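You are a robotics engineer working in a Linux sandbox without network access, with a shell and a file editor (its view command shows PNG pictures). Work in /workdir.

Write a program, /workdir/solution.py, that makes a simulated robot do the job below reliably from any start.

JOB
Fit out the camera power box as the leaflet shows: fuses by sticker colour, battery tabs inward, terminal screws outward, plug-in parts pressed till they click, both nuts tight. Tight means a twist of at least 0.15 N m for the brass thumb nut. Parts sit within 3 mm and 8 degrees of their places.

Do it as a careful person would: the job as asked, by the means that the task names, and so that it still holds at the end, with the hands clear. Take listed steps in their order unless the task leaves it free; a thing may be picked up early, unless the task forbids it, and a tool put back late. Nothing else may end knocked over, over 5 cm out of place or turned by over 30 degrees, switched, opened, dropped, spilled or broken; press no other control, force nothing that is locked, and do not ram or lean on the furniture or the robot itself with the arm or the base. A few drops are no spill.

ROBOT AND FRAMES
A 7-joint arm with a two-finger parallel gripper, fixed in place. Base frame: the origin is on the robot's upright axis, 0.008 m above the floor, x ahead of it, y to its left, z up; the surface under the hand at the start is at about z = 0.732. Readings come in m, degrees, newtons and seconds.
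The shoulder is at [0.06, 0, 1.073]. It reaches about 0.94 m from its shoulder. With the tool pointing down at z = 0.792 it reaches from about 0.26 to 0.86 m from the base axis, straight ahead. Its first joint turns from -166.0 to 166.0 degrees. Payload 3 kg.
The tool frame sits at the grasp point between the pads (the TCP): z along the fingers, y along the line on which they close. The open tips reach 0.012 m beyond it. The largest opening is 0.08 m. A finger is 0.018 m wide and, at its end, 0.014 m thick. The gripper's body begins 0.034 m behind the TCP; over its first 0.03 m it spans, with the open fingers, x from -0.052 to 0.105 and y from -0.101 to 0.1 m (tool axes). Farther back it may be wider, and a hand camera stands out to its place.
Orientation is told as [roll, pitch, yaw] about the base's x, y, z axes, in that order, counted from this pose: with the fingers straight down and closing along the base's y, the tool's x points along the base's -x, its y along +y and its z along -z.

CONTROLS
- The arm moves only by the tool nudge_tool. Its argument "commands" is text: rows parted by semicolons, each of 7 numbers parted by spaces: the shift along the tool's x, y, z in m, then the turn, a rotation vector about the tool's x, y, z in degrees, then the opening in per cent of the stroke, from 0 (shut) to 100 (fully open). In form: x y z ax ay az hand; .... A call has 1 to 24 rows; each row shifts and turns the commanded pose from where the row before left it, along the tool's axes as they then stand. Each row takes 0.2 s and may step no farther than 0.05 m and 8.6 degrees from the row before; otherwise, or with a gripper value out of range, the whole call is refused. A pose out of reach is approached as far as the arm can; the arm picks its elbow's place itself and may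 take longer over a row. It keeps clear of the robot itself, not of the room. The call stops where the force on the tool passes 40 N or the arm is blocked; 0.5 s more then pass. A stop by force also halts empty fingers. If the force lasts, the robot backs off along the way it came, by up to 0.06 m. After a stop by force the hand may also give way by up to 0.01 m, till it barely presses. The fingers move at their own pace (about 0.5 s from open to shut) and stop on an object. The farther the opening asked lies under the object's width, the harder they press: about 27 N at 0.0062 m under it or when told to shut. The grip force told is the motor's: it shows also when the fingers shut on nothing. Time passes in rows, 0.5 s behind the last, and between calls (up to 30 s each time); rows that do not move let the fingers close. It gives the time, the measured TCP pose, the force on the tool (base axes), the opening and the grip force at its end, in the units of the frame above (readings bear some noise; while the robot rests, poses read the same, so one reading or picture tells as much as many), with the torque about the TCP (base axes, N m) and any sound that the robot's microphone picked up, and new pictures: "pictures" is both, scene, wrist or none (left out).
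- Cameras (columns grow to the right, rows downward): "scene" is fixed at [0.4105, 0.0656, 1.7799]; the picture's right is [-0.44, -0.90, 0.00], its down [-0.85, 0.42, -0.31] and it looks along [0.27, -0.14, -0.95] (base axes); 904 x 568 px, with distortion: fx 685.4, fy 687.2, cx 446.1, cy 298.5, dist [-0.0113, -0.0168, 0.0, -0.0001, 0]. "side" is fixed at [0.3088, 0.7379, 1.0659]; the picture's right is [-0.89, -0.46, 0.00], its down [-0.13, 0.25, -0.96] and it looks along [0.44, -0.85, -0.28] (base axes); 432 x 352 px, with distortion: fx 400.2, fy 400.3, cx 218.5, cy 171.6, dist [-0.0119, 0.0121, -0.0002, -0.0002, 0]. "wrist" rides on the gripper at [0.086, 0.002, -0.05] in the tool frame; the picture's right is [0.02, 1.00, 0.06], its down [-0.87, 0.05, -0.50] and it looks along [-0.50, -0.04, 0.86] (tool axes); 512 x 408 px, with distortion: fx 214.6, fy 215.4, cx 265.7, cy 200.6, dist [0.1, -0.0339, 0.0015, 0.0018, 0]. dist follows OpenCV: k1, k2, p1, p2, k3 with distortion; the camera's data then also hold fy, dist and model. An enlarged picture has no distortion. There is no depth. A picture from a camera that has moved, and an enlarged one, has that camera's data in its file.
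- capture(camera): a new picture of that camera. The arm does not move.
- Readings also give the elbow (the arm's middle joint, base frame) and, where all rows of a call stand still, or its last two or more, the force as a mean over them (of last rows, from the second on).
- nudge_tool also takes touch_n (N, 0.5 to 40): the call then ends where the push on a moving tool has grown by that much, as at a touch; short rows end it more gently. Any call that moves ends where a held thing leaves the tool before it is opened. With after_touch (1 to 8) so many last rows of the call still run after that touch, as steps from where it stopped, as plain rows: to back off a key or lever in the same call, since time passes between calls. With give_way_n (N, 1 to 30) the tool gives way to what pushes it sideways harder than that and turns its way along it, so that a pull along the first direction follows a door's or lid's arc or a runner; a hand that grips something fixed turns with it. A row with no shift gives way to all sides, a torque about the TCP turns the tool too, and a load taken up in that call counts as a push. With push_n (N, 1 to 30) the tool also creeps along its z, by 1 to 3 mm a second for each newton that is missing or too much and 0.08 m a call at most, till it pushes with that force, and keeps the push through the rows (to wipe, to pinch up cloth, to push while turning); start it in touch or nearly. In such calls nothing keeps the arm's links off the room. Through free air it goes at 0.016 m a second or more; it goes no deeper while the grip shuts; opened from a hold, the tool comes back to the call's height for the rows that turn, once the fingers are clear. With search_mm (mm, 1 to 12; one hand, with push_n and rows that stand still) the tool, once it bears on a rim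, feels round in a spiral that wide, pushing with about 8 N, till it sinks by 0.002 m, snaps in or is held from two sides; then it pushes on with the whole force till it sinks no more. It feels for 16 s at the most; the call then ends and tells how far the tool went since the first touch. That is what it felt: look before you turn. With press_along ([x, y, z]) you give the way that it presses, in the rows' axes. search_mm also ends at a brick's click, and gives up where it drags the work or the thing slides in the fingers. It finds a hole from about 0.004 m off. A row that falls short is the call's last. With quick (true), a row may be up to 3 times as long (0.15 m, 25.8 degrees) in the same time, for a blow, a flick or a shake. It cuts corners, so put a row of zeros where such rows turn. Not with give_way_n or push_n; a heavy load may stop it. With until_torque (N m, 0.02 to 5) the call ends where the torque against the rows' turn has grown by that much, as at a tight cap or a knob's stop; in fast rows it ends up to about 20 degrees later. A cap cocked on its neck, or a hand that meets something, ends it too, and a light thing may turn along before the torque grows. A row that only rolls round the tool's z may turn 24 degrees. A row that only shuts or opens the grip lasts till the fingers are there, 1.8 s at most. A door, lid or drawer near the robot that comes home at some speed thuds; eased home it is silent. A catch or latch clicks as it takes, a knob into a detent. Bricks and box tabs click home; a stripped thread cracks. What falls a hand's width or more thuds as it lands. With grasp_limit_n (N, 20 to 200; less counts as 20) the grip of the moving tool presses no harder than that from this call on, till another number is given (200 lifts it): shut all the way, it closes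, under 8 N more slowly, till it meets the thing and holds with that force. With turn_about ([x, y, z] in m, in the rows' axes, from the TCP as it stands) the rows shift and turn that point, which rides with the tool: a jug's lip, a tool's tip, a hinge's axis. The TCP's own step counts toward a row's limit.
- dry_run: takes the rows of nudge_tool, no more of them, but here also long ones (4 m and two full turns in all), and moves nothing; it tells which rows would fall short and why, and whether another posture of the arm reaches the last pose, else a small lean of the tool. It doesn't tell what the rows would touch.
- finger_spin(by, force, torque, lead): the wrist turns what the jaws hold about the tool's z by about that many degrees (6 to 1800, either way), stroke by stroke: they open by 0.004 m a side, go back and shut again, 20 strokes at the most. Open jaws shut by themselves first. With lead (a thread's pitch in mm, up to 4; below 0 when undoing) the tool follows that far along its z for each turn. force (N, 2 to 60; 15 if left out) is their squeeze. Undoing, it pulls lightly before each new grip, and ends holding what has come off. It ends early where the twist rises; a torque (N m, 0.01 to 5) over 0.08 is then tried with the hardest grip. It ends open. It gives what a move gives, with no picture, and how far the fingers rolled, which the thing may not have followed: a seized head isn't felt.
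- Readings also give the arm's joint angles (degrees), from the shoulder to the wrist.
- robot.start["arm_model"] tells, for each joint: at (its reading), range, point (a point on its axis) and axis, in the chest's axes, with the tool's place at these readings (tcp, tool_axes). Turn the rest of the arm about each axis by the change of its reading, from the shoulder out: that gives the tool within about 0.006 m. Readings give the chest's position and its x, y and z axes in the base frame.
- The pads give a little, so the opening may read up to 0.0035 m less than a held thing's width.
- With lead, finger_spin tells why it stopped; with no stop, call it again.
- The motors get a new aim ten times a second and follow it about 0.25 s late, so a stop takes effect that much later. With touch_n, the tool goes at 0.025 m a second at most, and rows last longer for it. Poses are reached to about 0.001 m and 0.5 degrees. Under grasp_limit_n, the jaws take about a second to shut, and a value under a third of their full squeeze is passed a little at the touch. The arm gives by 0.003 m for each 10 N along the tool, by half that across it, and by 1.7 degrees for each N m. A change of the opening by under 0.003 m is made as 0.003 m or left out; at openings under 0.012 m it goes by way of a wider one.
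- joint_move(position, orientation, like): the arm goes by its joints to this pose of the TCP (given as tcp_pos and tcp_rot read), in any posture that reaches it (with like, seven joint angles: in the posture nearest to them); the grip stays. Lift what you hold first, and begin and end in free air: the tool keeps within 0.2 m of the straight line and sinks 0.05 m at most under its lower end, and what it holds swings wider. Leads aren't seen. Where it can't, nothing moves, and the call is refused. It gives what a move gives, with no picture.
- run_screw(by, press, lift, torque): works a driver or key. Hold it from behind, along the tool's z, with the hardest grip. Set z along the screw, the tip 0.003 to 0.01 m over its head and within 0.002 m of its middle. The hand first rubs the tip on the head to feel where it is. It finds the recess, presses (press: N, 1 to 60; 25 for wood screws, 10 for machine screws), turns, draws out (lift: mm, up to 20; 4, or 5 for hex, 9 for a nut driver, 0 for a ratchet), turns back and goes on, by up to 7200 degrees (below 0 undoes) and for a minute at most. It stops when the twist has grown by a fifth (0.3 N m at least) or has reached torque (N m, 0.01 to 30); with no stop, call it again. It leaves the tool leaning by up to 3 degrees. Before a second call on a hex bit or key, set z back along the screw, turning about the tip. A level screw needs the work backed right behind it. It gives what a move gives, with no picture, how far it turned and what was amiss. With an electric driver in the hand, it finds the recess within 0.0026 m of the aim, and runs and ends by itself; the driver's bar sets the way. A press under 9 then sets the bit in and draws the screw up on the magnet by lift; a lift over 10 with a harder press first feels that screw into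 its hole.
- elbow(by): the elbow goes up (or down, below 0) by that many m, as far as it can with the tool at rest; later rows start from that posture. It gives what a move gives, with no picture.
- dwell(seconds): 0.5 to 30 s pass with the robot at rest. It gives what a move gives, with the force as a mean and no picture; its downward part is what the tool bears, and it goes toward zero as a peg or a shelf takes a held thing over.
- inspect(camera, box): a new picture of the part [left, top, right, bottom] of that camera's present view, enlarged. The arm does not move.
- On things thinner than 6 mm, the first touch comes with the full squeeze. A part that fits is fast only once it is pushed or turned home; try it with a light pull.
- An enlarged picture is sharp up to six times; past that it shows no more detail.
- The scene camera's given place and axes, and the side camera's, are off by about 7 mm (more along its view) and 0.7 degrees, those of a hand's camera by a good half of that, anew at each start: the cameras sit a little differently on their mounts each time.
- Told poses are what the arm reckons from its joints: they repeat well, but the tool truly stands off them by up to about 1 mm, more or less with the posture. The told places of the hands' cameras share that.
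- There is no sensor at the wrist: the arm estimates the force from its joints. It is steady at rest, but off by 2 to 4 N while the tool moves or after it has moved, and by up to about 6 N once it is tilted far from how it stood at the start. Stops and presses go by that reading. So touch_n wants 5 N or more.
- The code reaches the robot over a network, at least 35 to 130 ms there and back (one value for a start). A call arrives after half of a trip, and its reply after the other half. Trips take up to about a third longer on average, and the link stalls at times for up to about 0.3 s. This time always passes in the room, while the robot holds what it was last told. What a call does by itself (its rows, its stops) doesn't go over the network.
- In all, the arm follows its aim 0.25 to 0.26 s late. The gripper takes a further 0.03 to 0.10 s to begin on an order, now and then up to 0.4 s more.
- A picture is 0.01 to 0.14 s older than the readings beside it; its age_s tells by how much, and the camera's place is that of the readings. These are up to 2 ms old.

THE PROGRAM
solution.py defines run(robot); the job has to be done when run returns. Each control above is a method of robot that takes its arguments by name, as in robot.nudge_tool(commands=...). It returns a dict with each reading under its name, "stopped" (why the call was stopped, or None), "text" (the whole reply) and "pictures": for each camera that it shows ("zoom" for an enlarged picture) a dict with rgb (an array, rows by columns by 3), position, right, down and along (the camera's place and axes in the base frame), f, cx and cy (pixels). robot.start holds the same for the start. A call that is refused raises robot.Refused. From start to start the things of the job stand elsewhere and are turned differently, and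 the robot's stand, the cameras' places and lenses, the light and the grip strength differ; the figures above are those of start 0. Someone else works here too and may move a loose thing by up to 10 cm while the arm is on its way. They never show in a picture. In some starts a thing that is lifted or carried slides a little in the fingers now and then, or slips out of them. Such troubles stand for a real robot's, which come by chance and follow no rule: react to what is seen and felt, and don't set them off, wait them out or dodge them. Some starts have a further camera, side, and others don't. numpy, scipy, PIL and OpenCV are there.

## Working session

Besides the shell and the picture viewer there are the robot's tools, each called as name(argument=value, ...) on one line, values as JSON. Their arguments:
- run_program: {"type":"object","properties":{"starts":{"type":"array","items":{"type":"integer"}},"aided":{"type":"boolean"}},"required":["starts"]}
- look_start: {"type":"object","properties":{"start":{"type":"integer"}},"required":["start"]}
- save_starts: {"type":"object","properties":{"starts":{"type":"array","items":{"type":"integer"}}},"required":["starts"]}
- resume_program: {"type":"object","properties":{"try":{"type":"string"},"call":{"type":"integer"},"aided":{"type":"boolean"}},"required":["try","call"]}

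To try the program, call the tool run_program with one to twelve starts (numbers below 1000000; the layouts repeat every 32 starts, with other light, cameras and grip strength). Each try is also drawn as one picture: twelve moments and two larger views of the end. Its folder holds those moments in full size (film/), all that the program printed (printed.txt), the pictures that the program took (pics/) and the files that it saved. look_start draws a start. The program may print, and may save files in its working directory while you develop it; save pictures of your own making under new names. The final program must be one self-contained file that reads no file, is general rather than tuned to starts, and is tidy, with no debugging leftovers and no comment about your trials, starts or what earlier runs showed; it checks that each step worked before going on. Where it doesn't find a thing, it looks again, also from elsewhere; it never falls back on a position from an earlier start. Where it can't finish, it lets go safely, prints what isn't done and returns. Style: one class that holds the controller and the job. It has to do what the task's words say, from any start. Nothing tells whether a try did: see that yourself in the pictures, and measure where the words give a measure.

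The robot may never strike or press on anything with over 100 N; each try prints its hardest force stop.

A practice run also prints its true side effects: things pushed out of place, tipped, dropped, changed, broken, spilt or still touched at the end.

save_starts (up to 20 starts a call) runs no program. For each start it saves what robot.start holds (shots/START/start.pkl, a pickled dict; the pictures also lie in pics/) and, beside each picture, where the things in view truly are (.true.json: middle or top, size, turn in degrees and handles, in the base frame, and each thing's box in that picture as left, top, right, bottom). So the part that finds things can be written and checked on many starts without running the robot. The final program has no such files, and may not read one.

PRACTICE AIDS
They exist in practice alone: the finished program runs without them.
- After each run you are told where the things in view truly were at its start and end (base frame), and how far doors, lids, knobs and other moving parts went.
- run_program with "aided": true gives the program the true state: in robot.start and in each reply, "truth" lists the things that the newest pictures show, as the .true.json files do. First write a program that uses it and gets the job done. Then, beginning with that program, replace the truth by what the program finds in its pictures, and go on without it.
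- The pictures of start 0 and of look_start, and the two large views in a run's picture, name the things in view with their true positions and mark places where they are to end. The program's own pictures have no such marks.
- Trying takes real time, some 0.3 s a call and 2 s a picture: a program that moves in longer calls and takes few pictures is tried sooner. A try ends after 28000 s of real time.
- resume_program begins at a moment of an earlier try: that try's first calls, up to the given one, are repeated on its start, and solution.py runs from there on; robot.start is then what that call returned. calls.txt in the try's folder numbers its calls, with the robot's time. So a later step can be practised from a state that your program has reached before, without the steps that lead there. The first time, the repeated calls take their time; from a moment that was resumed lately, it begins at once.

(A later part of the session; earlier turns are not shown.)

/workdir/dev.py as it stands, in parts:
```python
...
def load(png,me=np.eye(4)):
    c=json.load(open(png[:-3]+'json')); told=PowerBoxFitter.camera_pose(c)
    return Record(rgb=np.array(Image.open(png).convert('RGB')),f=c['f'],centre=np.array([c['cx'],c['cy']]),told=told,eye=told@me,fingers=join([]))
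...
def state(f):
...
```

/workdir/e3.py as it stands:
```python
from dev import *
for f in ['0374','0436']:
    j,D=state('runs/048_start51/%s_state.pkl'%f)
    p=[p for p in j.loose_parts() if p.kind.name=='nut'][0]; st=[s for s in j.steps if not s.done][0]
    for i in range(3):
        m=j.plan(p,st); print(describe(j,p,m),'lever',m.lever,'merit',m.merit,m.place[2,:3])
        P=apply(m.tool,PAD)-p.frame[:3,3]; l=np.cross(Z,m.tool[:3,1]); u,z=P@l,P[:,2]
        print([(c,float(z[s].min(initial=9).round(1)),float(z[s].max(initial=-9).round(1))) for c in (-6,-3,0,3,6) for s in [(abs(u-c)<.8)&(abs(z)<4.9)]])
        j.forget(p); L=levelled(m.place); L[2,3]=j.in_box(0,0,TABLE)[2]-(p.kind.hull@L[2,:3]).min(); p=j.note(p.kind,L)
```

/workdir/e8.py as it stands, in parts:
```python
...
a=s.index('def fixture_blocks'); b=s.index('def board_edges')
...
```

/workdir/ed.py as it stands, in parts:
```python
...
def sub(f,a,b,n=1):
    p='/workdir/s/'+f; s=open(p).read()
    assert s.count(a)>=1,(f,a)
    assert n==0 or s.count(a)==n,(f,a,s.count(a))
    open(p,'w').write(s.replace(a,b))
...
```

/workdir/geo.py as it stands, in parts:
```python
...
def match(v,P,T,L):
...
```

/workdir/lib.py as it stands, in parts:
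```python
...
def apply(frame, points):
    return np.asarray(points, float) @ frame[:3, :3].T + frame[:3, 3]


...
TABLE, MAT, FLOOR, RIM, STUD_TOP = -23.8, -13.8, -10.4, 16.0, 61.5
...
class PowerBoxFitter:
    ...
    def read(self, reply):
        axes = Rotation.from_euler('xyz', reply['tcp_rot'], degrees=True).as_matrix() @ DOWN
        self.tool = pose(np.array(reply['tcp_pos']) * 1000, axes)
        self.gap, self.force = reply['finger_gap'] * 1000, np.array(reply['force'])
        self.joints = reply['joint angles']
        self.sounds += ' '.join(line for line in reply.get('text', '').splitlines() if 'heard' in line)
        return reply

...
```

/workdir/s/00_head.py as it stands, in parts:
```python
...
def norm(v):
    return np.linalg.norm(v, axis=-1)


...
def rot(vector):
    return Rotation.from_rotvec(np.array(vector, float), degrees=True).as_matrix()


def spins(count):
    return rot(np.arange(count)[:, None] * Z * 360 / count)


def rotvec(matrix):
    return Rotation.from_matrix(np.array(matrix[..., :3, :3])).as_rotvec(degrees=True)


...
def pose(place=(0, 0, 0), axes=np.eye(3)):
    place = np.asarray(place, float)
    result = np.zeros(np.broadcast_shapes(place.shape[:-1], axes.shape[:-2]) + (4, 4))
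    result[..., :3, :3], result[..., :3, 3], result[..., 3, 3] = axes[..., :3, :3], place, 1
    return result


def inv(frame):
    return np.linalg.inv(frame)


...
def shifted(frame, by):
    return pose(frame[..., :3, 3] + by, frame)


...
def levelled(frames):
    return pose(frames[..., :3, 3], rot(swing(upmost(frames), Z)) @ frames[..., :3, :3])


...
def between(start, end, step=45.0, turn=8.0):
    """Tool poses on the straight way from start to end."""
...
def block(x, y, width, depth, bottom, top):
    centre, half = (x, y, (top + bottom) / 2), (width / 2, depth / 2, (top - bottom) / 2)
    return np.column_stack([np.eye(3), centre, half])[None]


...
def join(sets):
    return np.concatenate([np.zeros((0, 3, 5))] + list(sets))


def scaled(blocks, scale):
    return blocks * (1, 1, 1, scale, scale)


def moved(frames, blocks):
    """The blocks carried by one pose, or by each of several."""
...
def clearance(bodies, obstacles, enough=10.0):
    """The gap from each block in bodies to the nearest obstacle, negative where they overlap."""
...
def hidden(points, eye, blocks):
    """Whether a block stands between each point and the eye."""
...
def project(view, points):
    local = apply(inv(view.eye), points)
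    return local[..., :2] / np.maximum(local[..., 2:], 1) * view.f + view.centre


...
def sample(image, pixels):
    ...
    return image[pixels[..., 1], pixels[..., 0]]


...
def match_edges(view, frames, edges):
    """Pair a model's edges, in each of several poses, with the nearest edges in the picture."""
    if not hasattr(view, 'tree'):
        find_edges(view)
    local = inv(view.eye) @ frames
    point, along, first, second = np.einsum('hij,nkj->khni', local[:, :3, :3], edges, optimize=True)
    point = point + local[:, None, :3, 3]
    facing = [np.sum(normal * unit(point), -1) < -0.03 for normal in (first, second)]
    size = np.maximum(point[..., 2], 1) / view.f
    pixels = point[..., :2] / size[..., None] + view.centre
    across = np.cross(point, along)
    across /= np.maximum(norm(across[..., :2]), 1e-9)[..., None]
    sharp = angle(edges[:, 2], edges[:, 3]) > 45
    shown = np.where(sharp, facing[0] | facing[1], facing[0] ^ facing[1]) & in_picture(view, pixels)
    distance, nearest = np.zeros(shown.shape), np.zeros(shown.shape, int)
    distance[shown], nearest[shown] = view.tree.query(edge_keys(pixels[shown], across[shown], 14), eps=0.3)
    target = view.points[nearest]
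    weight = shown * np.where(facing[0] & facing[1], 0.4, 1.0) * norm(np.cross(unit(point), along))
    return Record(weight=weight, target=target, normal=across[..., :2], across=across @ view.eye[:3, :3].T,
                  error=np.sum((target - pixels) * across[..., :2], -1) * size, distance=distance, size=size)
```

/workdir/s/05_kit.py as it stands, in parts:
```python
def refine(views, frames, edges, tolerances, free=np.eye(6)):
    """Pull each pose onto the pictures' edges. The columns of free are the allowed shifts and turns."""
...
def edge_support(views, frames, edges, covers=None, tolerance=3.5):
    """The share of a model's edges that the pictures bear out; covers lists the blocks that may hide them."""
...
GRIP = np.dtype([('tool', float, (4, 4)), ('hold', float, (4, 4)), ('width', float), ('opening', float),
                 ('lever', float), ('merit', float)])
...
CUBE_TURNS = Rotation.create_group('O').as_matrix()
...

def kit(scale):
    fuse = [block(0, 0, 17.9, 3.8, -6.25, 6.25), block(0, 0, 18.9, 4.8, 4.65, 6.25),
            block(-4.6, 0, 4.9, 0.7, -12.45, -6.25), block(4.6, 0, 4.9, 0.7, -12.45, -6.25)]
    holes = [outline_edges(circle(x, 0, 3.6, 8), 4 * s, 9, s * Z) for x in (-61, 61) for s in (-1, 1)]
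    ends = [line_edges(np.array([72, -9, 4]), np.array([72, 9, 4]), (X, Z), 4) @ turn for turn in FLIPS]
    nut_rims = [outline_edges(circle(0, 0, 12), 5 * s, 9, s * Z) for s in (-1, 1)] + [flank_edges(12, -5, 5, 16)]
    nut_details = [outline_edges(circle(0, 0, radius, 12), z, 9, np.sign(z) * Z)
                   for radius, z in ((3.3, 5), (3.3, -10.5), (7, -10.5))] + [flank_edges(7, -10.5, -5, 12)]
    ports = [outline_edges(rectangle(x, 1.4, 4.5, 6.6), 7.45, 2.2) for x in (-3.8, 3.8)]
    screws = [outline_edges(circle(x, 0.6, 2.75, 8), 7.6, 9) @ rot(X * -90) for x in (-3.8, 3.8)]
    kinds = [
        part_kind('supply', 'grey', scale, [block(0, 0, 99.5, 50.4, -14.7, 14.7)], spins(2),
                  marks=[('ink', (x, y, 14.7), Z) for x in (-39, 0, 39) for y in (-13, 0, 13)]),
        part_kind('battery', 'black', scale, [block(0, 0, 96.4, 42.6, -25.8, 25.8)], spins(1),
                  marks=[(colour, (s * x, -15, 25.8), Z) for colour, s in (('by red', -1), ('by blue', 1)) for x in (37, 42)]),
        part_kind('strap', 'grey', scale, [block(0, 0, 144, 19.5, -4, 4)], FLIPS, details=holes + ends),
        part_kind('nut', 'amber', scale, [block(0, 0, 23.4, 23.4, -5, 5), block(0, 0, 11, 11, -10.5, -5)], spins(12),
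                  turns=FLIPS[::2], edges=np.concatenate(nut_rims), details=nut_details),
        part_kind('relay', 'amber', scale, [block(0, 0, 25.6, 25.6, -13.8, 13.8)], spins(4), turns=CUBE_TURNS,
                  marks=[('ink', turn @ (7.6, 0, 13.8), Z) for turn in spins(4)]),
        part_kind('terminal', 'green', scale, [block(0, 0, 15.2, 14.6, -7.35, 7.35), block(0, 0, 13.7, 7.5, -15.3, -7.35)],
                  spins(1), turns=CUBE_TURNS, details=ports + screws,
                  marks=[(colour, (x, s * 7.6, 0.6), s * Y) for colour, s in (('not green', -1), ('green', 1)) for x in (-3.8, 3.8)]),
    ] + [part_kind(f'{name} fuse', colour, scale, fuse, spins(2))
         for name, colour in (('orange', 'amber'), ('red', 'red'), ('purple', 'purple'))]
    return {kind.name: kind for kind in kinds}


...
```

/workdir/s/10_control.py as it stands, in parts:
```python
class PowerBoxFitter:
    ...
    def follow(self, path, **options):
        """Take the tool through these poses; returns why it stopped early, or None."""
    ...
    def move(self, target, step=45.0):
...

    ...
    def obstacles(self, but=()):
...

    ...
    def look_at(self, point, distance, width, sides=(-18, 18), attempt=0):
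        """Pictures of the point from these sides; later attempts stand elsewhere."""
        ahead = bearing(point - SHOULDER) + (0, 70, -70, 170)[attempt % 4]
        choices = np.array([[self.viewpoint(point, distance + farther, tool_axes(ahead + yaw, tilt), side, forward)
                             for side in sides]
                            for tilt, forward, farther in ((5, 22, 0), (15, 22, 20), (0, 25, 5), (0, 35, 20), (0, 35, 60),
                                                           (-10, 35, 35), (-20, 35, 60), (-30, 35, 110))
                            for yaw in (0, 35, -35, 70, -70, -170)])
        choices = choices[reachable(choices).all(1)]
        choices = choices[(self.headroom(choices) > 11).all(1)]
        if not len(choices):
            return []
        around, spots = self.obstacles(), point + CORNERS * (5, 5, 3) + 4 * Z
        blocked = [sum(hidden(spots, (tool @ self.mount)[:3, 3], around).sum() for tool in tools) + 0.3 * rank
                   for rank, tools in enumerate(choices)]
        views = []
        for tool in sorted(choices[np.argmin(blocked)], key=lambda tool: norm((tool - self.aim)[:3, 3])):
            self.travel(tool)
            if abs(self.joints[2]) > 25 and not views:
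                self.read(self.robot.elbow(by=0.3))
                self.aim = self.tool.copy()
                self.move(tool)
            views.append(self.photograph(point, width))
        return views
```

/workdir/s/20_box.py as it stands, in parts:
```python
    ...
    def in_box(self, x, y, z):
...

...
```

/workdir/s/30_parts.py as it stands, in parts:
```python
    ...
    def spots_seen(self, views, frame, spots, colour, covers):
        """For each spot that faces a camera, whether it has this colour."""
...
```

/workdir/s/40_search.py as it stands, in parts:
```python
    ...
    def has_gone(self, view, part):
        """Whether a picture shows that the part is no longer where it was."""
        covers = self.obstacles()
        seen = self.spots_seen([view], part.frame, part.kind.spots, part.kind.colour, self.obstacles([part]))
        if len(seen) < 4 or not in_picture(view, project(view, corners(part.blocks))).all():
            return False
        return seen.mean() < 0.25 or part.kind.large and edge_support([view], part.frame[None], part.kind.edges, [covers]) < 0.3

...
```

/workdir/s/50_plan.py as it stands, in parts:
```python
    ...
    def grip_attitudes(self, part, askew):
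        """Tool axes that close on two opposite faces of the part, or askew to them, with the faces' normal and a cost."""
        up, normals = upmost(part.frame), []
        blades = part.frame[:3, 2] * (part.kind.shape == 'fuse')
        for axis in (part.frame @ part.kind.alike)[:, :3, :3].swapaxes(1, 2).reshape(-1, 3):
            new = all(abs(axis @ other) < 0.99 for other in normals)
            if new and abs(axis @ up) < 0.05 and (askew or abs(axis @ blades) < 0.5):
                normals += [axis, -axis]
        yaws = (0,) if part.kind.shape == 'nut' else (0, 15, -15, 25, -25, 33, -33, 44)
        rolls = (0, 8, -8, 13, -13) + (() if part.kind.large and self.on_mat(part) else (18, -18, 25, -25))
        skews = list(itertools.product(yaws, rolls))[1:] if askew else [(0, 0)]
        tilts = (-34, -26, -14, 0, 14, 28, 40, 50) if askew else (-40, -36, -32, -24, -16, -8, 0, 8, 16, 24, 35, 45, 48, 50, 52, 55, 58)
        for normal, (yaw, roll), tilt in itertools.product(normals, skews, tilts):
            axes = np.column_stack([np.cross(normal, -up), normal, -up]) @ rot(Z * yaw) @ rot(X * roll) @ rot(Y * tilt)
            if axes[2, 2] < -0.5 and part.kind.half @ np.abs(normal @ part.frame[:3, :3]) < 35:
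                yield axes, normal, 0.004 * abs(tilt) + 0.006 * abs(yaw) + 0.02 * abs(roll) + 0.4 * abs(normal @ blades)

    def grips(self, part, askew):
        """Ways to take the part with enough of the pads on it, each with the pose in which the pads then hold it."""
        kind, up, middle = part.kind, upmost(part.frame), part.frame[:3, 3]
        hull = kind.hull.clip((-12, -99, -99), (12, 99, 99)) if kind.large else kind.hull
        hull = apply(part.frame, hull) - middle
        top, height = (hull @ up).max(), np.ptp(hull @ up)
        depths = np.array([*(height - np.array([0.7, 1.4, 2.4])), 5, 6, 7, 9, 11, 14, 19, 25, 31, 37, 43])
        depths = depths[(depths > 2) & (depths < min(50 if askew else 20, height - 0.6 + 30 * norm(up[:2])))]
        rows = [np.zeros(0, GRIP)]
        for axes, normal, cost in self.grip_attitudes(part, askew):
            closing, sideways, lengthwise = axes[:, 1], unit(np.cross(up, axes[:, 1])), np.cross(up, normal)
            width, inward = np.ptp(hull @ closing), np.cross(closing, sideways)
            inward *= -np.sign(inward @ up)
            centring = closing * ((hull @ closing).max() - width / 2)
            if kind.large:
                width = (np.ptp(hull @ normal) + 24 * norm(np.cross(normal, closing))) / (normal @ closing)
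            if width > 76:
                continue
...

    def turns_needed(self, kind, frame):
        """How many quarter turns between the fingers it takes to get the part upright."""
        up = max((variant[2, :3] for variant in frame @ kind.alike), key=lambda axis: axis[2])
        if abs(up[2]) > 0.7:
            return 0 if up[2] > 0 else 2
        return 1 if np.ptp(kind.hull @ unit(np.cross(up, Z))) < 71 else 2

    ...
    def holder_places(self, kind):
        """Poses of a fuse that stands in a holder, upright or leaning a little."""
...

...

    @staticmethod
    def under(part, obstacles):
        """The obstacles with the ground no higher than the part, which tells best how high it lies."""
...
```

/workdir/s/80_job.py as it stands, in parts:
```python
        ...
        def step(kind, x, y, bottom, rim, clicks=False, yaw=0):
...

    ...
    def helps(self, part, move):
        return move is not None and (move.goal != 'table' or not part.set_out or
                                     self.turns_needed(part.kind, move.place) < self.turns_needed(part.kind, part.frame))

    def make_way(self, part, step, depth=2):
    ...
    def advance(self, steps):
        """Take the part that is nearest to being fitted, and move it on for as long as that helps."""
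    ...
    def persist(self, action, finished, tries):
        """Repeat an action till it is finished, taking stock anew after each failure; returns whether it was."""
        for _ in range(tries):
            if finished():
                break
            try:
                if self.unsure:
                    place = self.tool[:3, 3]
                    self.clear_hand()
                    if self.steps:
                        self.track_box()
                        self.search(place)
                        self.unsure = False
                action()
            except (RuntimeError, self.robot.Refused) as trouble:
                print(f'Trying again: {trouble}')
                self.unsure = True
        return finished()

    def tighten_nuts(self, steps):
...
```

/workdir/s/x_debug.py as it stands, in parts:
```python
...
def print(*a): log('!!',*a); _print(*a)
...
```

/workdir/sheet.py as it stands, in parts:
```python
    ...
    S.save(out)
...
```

```bash
cd /workdir && grep -n '.\{121,\}' s/[0-9]*.py; ls runs/048_start48/film runs/048_start48/pics | head -24; python - <<'E'
import ast,re,collections
src=open('lib.py').read()
names=collections.Counter(re.findall(r'\w+',src))
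t=ast.parse(src)
for n in ast.walk(t):
    if isinstance(n,ast.FunctionDef):
        if names[n.name]<2: print('unused fn',n.name)
        st={x.id for x in ast.walk(n) if isinstance(x,ast.Name) and isinstance(x.ctx,ast.Store)}|{a.arg for a in n.args.args}
        ld={x.id for x in ast.walk(n) if isinstance(x,ast.Name) and isinstance(x.ctx,ast.Load)}
        if st-ld-{'_'}: print(n.name,st-ld-{'_'})
print([k for k,v in names.items() if v==1 and k.isupper()])
at=collections.Counter((x.attr,type(x.ctx).__name__) for x in ast.walk(t) if isinstance(x,ast.Attribute))
print([a for a,c in at if c=='Store' and (a,'Load') not in at])
print([k.arg for x in ast.walk(t) if isinstance(x,ast.Call) and getattr(x.func,'id','')=='Record' for k in x.keywords if (k.arg,'Load') not in at])
E
```

```text
s/00_head.py:234:            block(0, 0, 110, 110, -260, -105), moved(pose((90.5, 0, -66.5), rot(Y * -34)), block(0, 0, 27, 40, -14, 14))]
s/05_kit.py:11:            weighted = (slopes * (match.weight / (1 + (match.distance / tolerance) ** 2) ** 2)[..., None]).swapaxes(1, 2)
s/05_kit.py:95:    return Record(name=name, shape=name.split()[-1], colour=colour, blocks=scaled(blocks, scale), alike=pose(axes=alike),
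s/05_kit.py:115:                  marks=[(colour, (s * x, -15, 25.8), Z) for colour, s in (('by red', -1), ('by blue', 1)) for x in (37, 42)]),
s/05_kit.py:121:        part_kind('terminal', 'green', scale, [block(0, 0, 15.2, 14.6, -7.35, 7.35), block(0, 0, 13.7, 7.5, -15.3, -7.35)],
s/05_kit.py:123:                  marks=[(colour, (x, s * 7.6, 0.6), s * Y) for colour, s in (('not green', -1), ('green', 1)) for x in (-3.8, 3.8)]),
s/10_control.py:79:            if norm((self.tool - target)[:2, 3]) < tolerance and norm(rotvec(inv(target) @ self.tool)) < 1.5 * tolerance:
s/10_control.py:192:                            for tilt, forward, farther in ((5, 22, 0), (15, 22, 20), (0, 25, 5), (0, 35, 20), (0, 35, 60),
s/20_box.py:103:                good &= ~hidden(self.in_box(*edges[:, 0].T) + 0.8 * Z, view.eye[:3, 3], join([self.fixtures, view.fingers]))
s/20_box.py:120:        frames = np.array([self.box @ pose((x, y, 0), rot(Z * yaw)) for x in offsets for y in offsets for yaw in (-3, 0, 3)])
s/30_parts.py:71:            depth = depth * sample(cv2.distanceTransform(np.pad(mask[1:-1, 1:-1], 1), cv2.DIST_L2, 3), project(view, grid))
s/30_parts.py:125:            frames = np.concatenate([frames, (levelled(frames)[:, None] @ nudges).reshape(-1, 4, 4), frames[0] @ nudges])
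s/40_search.py:76:        return seen.mean() < 0.25 or part.kind.large and edge_support([view], part.frame[None], part.kind.edges, [covers]) < 0.3
s/50_plan.py:4:        """Tool axes that close on two opposite faces of the part, or askew to them, with the faces' normal and a cost."""
s/50_plan.py:14:        tilts = (-34, -26, -14, 0, 14, 28, 40, 50) if askew else (-40, -36, -32, -24, -16, -8, 0, 8, 16, 24, 35, 45, 48, 50, 52, 55, 58)
s/50_plan.py:41:            slides = np.array([0, 0.25, -0.25, 0.5, -0.5, 0.8, -0.8, 1.2, -1.2])[:7 if kind.large else 3 if askew else 9]
s/50_plan.py:63:        return sum(((norm((tools - mishap)[:, :3, 3]) < 20) & (np.abs(tools - mishap)[:, :3, :3].max((1, 2), initial=0) < 0.3)
s/50_plan.py:114:        return [(self.mat @ pose(np.array([x, y, rim]) * self.scale, rot(Z * yaw) @ rot(X * lean)) @ foot, -0.02 * abs(lean))
s/50_plan.py:129:                    best = Record(index=chosen[room.argmax()], place=place, merit=room.max(), release=openings[room.argmax()])
s/50_plan.py:157:        borne = clearance(moved(pose(foot + grid[:, :, :1] * (1, 1, 0)), block(0, 0, 1, 1, 0, 1)), obstacles)[..., 0] < 2.5
s/50_plan.py:213:                stages = [('seat', [(seat, 0) for seat in step.seat @ kind.alike]), ('holder', self.holder_places(kind))]
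s/60_handle.py:51:        """Slide the mat's side near a point to the back, or to the front, with the shut fingers against a holder or rail."""
s/60_handle.py:109:            if self.follow(between(self.aim, shifted(self.aim, sideways - Z * np.clip((force - push[2]) / 5, 1, 2.5)), 1.3)):
s/80_job.py:11:            return [step(kind, x, y, bottom, rim, clicks, yaw) for kind, (x, y, _, _, rim) in zip(kinds, SOCKETS[kinds[0].shape])]
s/80_job.py:69:                                     self.turns_needed(part.kind, move.place) < self.turns_needed(part.kind, part.frame))
s/80_job.py:184:            if not self.persist(lambda: self.advance(steps), lambda: all(step.done for step in steps), 8 + 5 * len(steps)):
runs/048_start48/film:
00_0s.png
01_54s.png
02_115s.png
03_177s.png
04_286s.png
05_447s.png
06_814s.png
07_1104s.png
08_1359s.png
09_1590s.png
10_1964s.png
11_2312s.png

runs/048_start48/pics:
000_scene.json
000_scene.png
000_side.json
000_side.png
000_wrist.json
000_wrist.png
002_zoom.json
002_zoom.png
004_zoom.json
unused fn __init__
turns_needed {'self'}
['D', 'INTER_LINEAR', 'O', 'DIST_L2']
[]
['size', None]
```

```bash
cd /workdir && cp -r s s_bak8 && python - <<'E'
from ed import *
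sub('00_head.py',"""            block(0, 0, 110, 110, -260, -105), moved(pose((90.5, 0, -66.5), rot(Y * -34)), block(0, 0, 27, 40, -14, 14))]
    return join(tips + stems + body)""","""            block(0, 0, 110, 110, -260, -105)]
    camera = moved(pose((90.5, 0, -66.5), rot(Y * -34)), block(0, 0, 27, 40, -14, 14))
    return join([*tips, *stems, *body, camera])""")
sub('00_head.py',"distance=distance, size=size)","distance=distance)")
sub('05_kit.py',"""            weighted = (slopes * (match.weight / (1 + (match.distance / tolerance) ** 2) ** 2)[..., None]).swapaxes(1, 2)
""","""            weights = match.weight / (1 + (match.distance / tolerance) ** 2) ** 2
            weighted = (slopes * weights[..., None]).swapaxes(1, 2)
""")
sub('05_kit.py',"""blocks=scaled(blocks, scale), alike=pose(axes=alike),
                  turns=pose(axes=turns), core""","""blocks=scaled(blocks, scale),
                  alike=pose(axes=alike), turns=pose(axes=turns),
                  core""")
sub('05_kit.py',"""spins(1),
                  marks=[(colour, (s * x, -15, 25.8), Z) for colour, s in (('by red', -1), ('by blue', 1)) for x in (37, 42)]),""","spins(1), marks=tabs),")
sub('05_kit.py',"""[block(0, 0, 15.2, 14.6, -7.35, 7.35), block(0, 0, 13.7, 7.5, -15.3, -7.35)],
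                  spins(1), turns=CUBE_TURNS, details=ports + screws,
                  marks=[(colour, (x, s * 7.6, 0.6), s * Y) for colour, s in (('not green', -1), ('green', 1)) for x in (-3.8, 3.8)]),""",
"""terminal, spins(1), turns=CUBE_TURNS,
                  details=ports + screws, marks=screw_side),""")
sub('05_kit.py',"""    kinds = [
""","""    screw_side = [(colour, (x, s * 7.6, 0.6), s * Y)
                  for colour, s in (('not green', -1), ('green', 1)) for x in (-3.8, 3.8)]
    tabs = [(colour, (s * x, -15, 25.8), Z) for colour, s in (('by red', -1), ('by blue', 1)) for x in (37, 42)]
    kinds = [
""")
sub('05_kit.py',"""    ports = [""","""    terminal = [block(0, 0, 15.2, 14.6, -7.35, 7.35), block(0, 0, 13.7, 7.5, -15.3, -7.35)]
    ports = [""")
sub('05_kit.py','''def kit(scale):
''','''def kit(scale):
    """The kinds of part by name."""
''')
sub('10_control.py',"""            if norm((self.tool - target)[:2, 3]) < tolerance and norm(rotvec(inv(target) @ self.tool)) < 1.5 * tolerance:
""","""            beside, turned = norm((self.tool - target)[:2, 3]), norm(rotvec(inv(target) @ self.tool))
            if beside < tolerance and turned < 1.5 * tolerance:
""")
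sub('10_control.py',"""                            for tilt, forward, farther in ((5, 22, 0), (15, 22, 20), (0, 25, 5), (0, 35, 20), (0, 35, 60),
                                                           (-10, 35, 35), (-20, 35, 60), (-30, 35, 110))
                            for yaw in""","""                            for tilt, forward, farther in stances for yaw in""")
sub('10_control.py',"""        choices = np.array([[self.viewpoint""","""        stances = ((5, 22, 0), (15, 22, 20), (0, 25, 5), (0, 35, 20), (0, 35, 60),
                   (-10, 35, 35), (-20, 35, 60), (-30, 35, 110))
        choices = np.array([[self.viewpoint""")
sub('20_box.py',"""                good &= ~hidden(self.in_box(*edges[:, 0].T) + 0.8 * Z, view.eye[:3, 3], join([self.fixtures, view.fingers]))
""","""                covers = join([self.fixtures, view.fingers])
                good &= ~hidden(self.in_box(*edges[:, 0].T) + 0.8 * Z, view.eye[:3, 3], covers)
""")
sub('20_box.py',"""rot(Z * yaw)) for x in offsets for y in offsets for yaw in (-3, 0, 3)])""","""rot(Z * yaw))
                           for x in offsets for y in offsets for yaw in (-3, 0, 3)])""")
sub('30_parts.py',"""            depth = depth * sample(cv2.distanceTransform(np.pad(mask[1:-1, 1:-1], 1), cv2.DIST_L2, 3), project(view, grid))
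""","""            from_rim = cv2.distanceTransform(np.pad(mask[1:-1, 1:-1], 1), cv2.DIST_L2, 3)
            depth = depth * sample(from_rim, project(view, grid))
""")
sub('30_parts.py',"""            frames = np.concatenate([frames, (levelled(frames)[:, None] @ nudges).reshape(-1, 4, 4), frames[0] @ nudges])
            frames = refine(views, frames, kind.core, (10, 6, 4, 3))
""","""            level = (levelled(frames)[:, None] @ nudges).reshape(-1, 4, 4)
            frames = refine(views, np.concatenate([frames, level, frames[0] @ nudges]), kind.core, (10, 6, 4, 3))
""")
sub('40_search.py',"""        covers = self.obstacles()
        seen = self.spots_seen([view], part""","""        seen = self.spots_seen([view], part""")
sub('40_search.py',"""        return seen.mean() < 0.25 or part.kind.large and edge_support([view], part.frame[None], part.kind.edges, [covers]) < 0.3
""","""        if part.kind.large and edge_support([view], part.frame[None], part.kind.edges, [self.obstacles()]) < 0.3:
            return True
        return seen.mean() < 0.25
""")
sub('50_plan.py',"Tool axes that close on two opposite faces of the part, or askew to them, with the faces' normal and a cost.","Tool axes that close on two opposite faces, or askew to them, each with the faces' normal and a cost.")
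sub('50_plan.py',"""        skews = list(itertools.product(yaws, rolls))[1:] if askew else [(0, 0)]
        tilts = (-34, -26, -14, 0, 14, 28, 40, 50) if askew else (-40, -36, -32, -24, -16, -8, 0, 8, 16, 24, 35, 45, 48, 50, 52, 55, 58)
""","""        if askew:
            skews, tilts = list(itertools.product(yaws, rolls))[1:], (-34, -26, -14, 0, 14, 28, 40, 50)
        else:
            skews, tilts = [(0, 0)], (-40, -36, -32, -24, -16, -8, 0, 8, 16, 24, 35, 45, 48, 50, 52, 55, 58)
""")
sub('50_plan.py',"""            slides = np.array([0, 0.25, -0.25, 0.5, -0.5, 0.8, -0.8, 1.2, -1.2])[:7 if kind.large else 3 if askew else 9]
            slides = slides[:, None] * lengthwise""","""            slides = shares[:, None] * lengthwise""")
sub('50_plan.py',"""        rows = [np.zeros(0, GRIP)]
""","""        shares = np.array([0, 0.25, -0.25, 0.5, -0.5, 0.8, -0.8, 1.2, -1.2])[:7 if kind.large else 3 if askew else 9]
        rows = [np.zeros(0, GRIP)]
""")
sub('50_plan.py',"""        return sum(((norm((tools - mishap)[:, :3, 3]) < 20) & (np.abs(tools - mishap)[:, :3, :3].max((1, 2), initial=0) < 0.3)
                    for mishap in self.mishaps), np.zeros(len(tools), int))
""","""        apart = np.abs(tools[:, None] - np.reshape(self.mishaps, (-1, 4, 4)))
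        return np.sum((norm(apart[..., :3, 3]) < 20) & (apart[..., :3, :3] < 0.3).all((2, 3)), 1)
""")
sub('50_plan.py',"""        return [(self.mat @ pose(np.array([x, y, rim]) * self.scale, rot(Z * yaw) @ rot(X * lean)) @ foot, -0.02 * abs(lean))
                for x, y, _, _, rim in holders for yaw""","""        rims = [self.mat @ pose(np.array([x, y, rim]) * self.scale) for x, y, _, _, rim in holders]
        return [(rim @ pose(axes=rot(Z * yaw) @ rot(X * lean)) @ foot, -0.02 * abs(lean))
                for rim in rims for yaw""")
sub('50_plan.py',"""                    best = Record(index=chosen[room.argmax()], place=place, merit=room.max(), release=openings[room.argmax()])
""","""                    top = room.argmax()
                    best = Record(index=chosen[top], place=place, merit=room[top], release=openings[top])
""")
sub('50_plan.py',"""        borne = clearance(moved(pose(foot + grid[:, :, :1] * (1, 1, 0)), block(0, 0, 1, 1, 0, 1)), obstacles)[..., 0] < 2.5
""","""        feet = moved(pose(foot + grid[:, :, :1] * (1, 1, 0)), block(0, 0, 1, 1, 0, 1))
        borne = clearance(feet, obstacles)[..., 0] < 2.5
""")
sub('50_plan.py',"""                stages = [('seat', [(seat, 0) for seat in step.seat @ kind.alike]), ('holder', self.holder_places(kind))]
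""","""                seats = [(seat, 0) for seat in step.seat @ kind.alike]
                stages = [('seat', seats), ('holder', self.holder_places(kind))]
""")
sub('50_plan.py',"""    def turns_needed(self, kind""","""    @staticmethod
    def turns_needed(kind""")
sub('60_handle.py',"Slide the mat's side near a point to the back, or to the front, with the shut fingers against a holder or rail.","Slide the mat's side near a point to the back (or front), with the shut fingers against a holder or rail.")
sub('60_handle.py',"""            if self.follow(between(self.aim, shifted(self.aim, sideways - Z * np.clip((force - push[2]) / 5, 1, 2.5)), 1.3)):
""","""            deeper = np.clip((force - push[2]) / 5, 1, 2.5)
            if self.follow(between(self.aim, shifted(self.aim, sideways - Z * deeper), 1.3)):
""")
sub('80_job.py',"""            return [step(kind, x, y, bottom, rim, clicks, yaw) for kind,""","""            return [step(kind, x, y, bottom, rim, clicks, yaw)
                    for kind,""")
sub('80_job.py',"""        return move is not None and (move.goal != 'table' or not part.set_out or
                                     self.turns_needed(part.kind, move.place) < self.turns_needed(part.kind, part.frame))
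""",'''        """Whether the move gets the part any further; once it is set out on the table, it has to be turned."""
        if move is None:
            return False
        turned = self.turns_needed(part.kind, move.place) < self.turns_needed(part.kind, part.frame)
        return move.goal != 'table' or not part.set_out or turned
''')
sub('80_job.py',"""            if not self.persist(lambda: self.advance(steps), lambda: all(step.done for step in steps), 8 + 5 * len(steps)):
""","""            tries = 8 + 5 * len(steps)
            if not self.persist(lambda: self.advance(steps), lambda: all(step.done for step in steps), tries):
""")
sub('80_job.py',"""        for _ in range(tries):
            if finished():
                break""","""        failures_in_a_row = 0
        for _ in range(tries):
            if finished() or failures_in_a_row == 12:
                break""")
sub('80_job.py',"""                action()
            except (RuntimeError, self.robot.Refused) as trouble:
                print(f'Trying again: {trouble}')
""","""                action()
                failures_in_a_row = 0
            except (RuntimeError, self.robot.Refused) as trouble:
                print(f'Trying again: {trouble}')
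                failures_in_a_row += 1
""")
E
./mk final; grep -n '.\{121,\}' solution.py; tail -8 solution.py; grep -n -B4 "^class" solution.py; python e3.py | grep lever
```

```text
1777 solution.py
        else:
            left = ['the whole job, as the box could not be made out']
        self.unsure = False
        self.withdraw()
        print(f'Not done: {", ".join(left)}.' if left else 'The power box is fitted out.')

def run(robot):
    PowerBoxFitter(robot).run()
541-                 block(0, 250, 3000, 500, 550, 800)])
542-
543-
544-
545:class PowerBoxFitter:
table t-16/r0>t52/r0 cy o8,8 n1 lever 0.12236104692211926 merit 1.2809239293770922 [-0.93  0.   -0.37]
table t55/r-0>t-35/r-0 cy o8,8 n0 lever 0.9185701121731829 merit 1.1061162165662073 [0. 0. 1.]
seat t0/r0>t0/r0 cx o8,8 n0 lever 2.365326560803579e-33 merit 1.614427190999916 [0. 0. 1.]
table t-16/r1>t52/r0 cx o8,8 n1 lever 0.1223610469221194 merit 1.2598181517067868 [-0.    0.93 -0.37]
table t55/r0>t-35/r-0 cx o8,8 n0 lever 0.9185701121731854 merit 1.1061162165662013 [0. 0. 1.]
seat t0/r0>t0/r0 cx o8,8 n0 lever 2.995899722016192e-32 merit 1.614427190999916 [0. 0. 1.]
```

```bash
cd /workdir && cat > e4.py <<'E'
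from dev import *
ims=[]
for r in sys.argv[1:]:
    j,D=state(sorted(glob.glob(r+'/*_state.pkl'))[0]); v=load(r+'/pics/000_scene.png')
    P=project(v,apply(j.box,j.scale*apply(pose((30,225,TABLE),rot(X*60)),[(-260,330,0),(260,330,0),(260,0,0),(-260,0,0)])))
    ims.append(cv2.warpPerspective(v.rgb,cv2.getPerspectiveTransform(np.float32(P),np.float32([(0,0),(640,0),(640,400),(0,400)])),(640,400),flags=cv2.INTER_CUBIC))
while len(ims)%2: ims.append(ims[0]*0)
Image.fromarray(np.vstack([np.hstack(ims[i:i+2]) for i in range(0,len(ims),2)])).save('t.png')
E
python e4.py runs/048_start{48,49,50,51,52,53}
```

```text
(no output)
```

View /workdir/t.png

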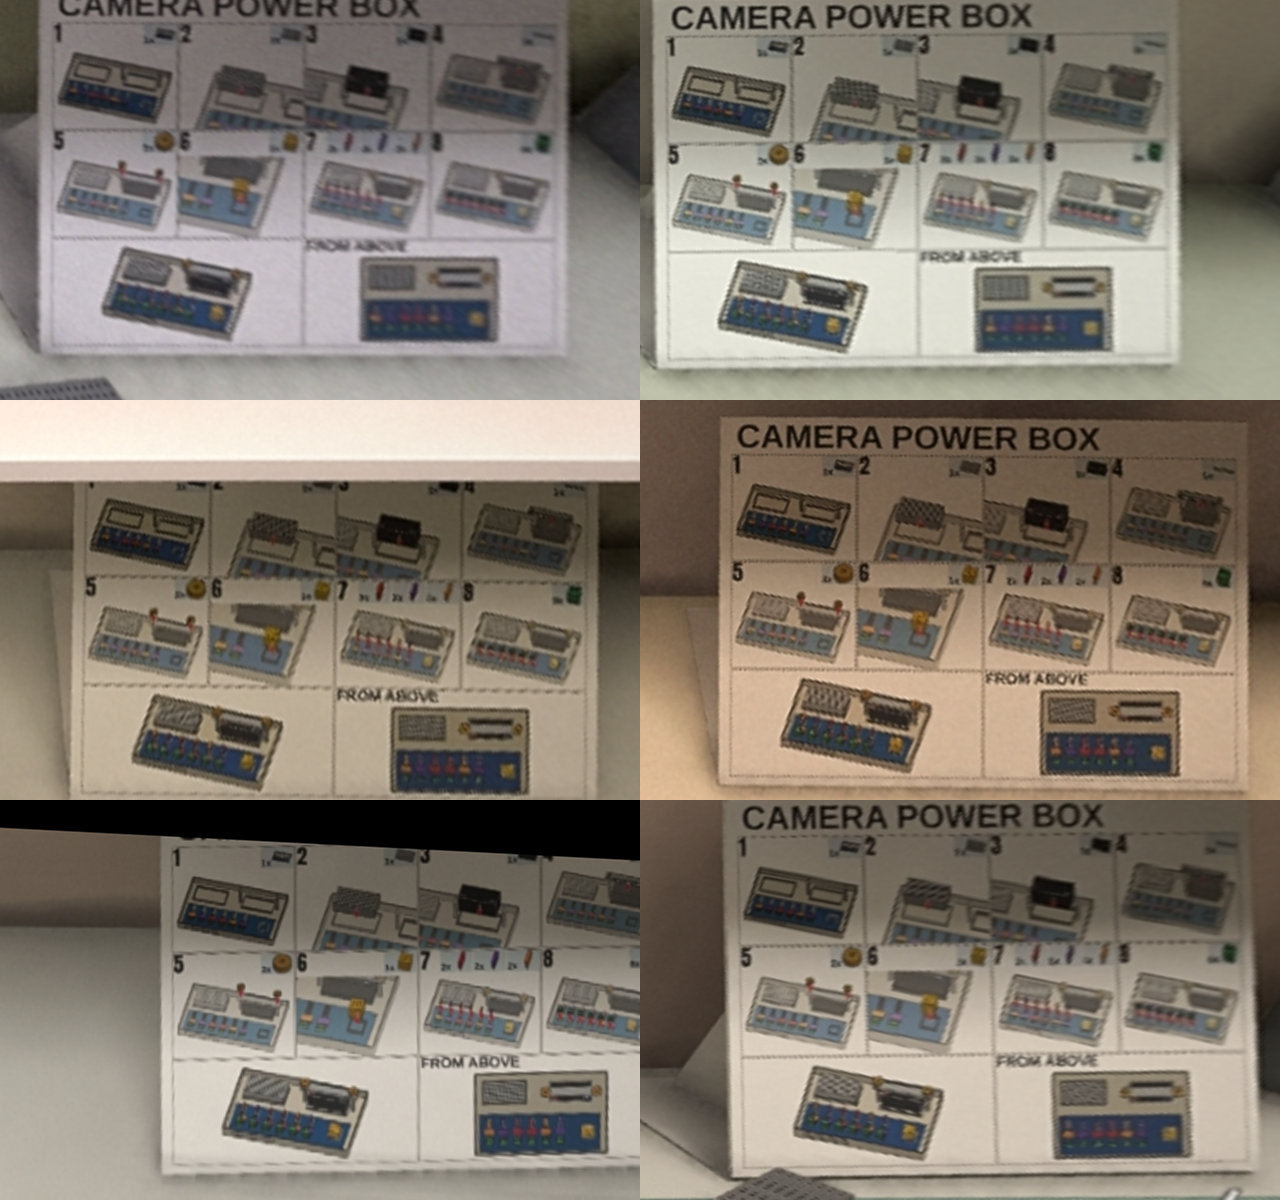

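```bash
cd /workdir && python - <<'E'
import glob
for f in sorted(glob.glob('s/[0-9]*.py')):
    t=open(f).read().strip('\n')+'\n'
    t+= '\n\n' if f[2:4] in('00','05','80') else '' if f[2:4]=='99' else '\n'
    open(f,'w').write(t)
E
./mk final; python - <<'E'
import re
s=open('/workdir/solution.py').read(); print(len(re.findall(r'\n{4,}',s)), len(re.findall(r'[^\n]\n\n?(def|class) ',s)), len(re.findall(r' +\n',s)))
E
./mk; df -h /workdir | tail -1
```

```text
1777 solution.py
0 4 0
1881 solution.py
/dev/vda        252G  9.3G   72G  12% /
```

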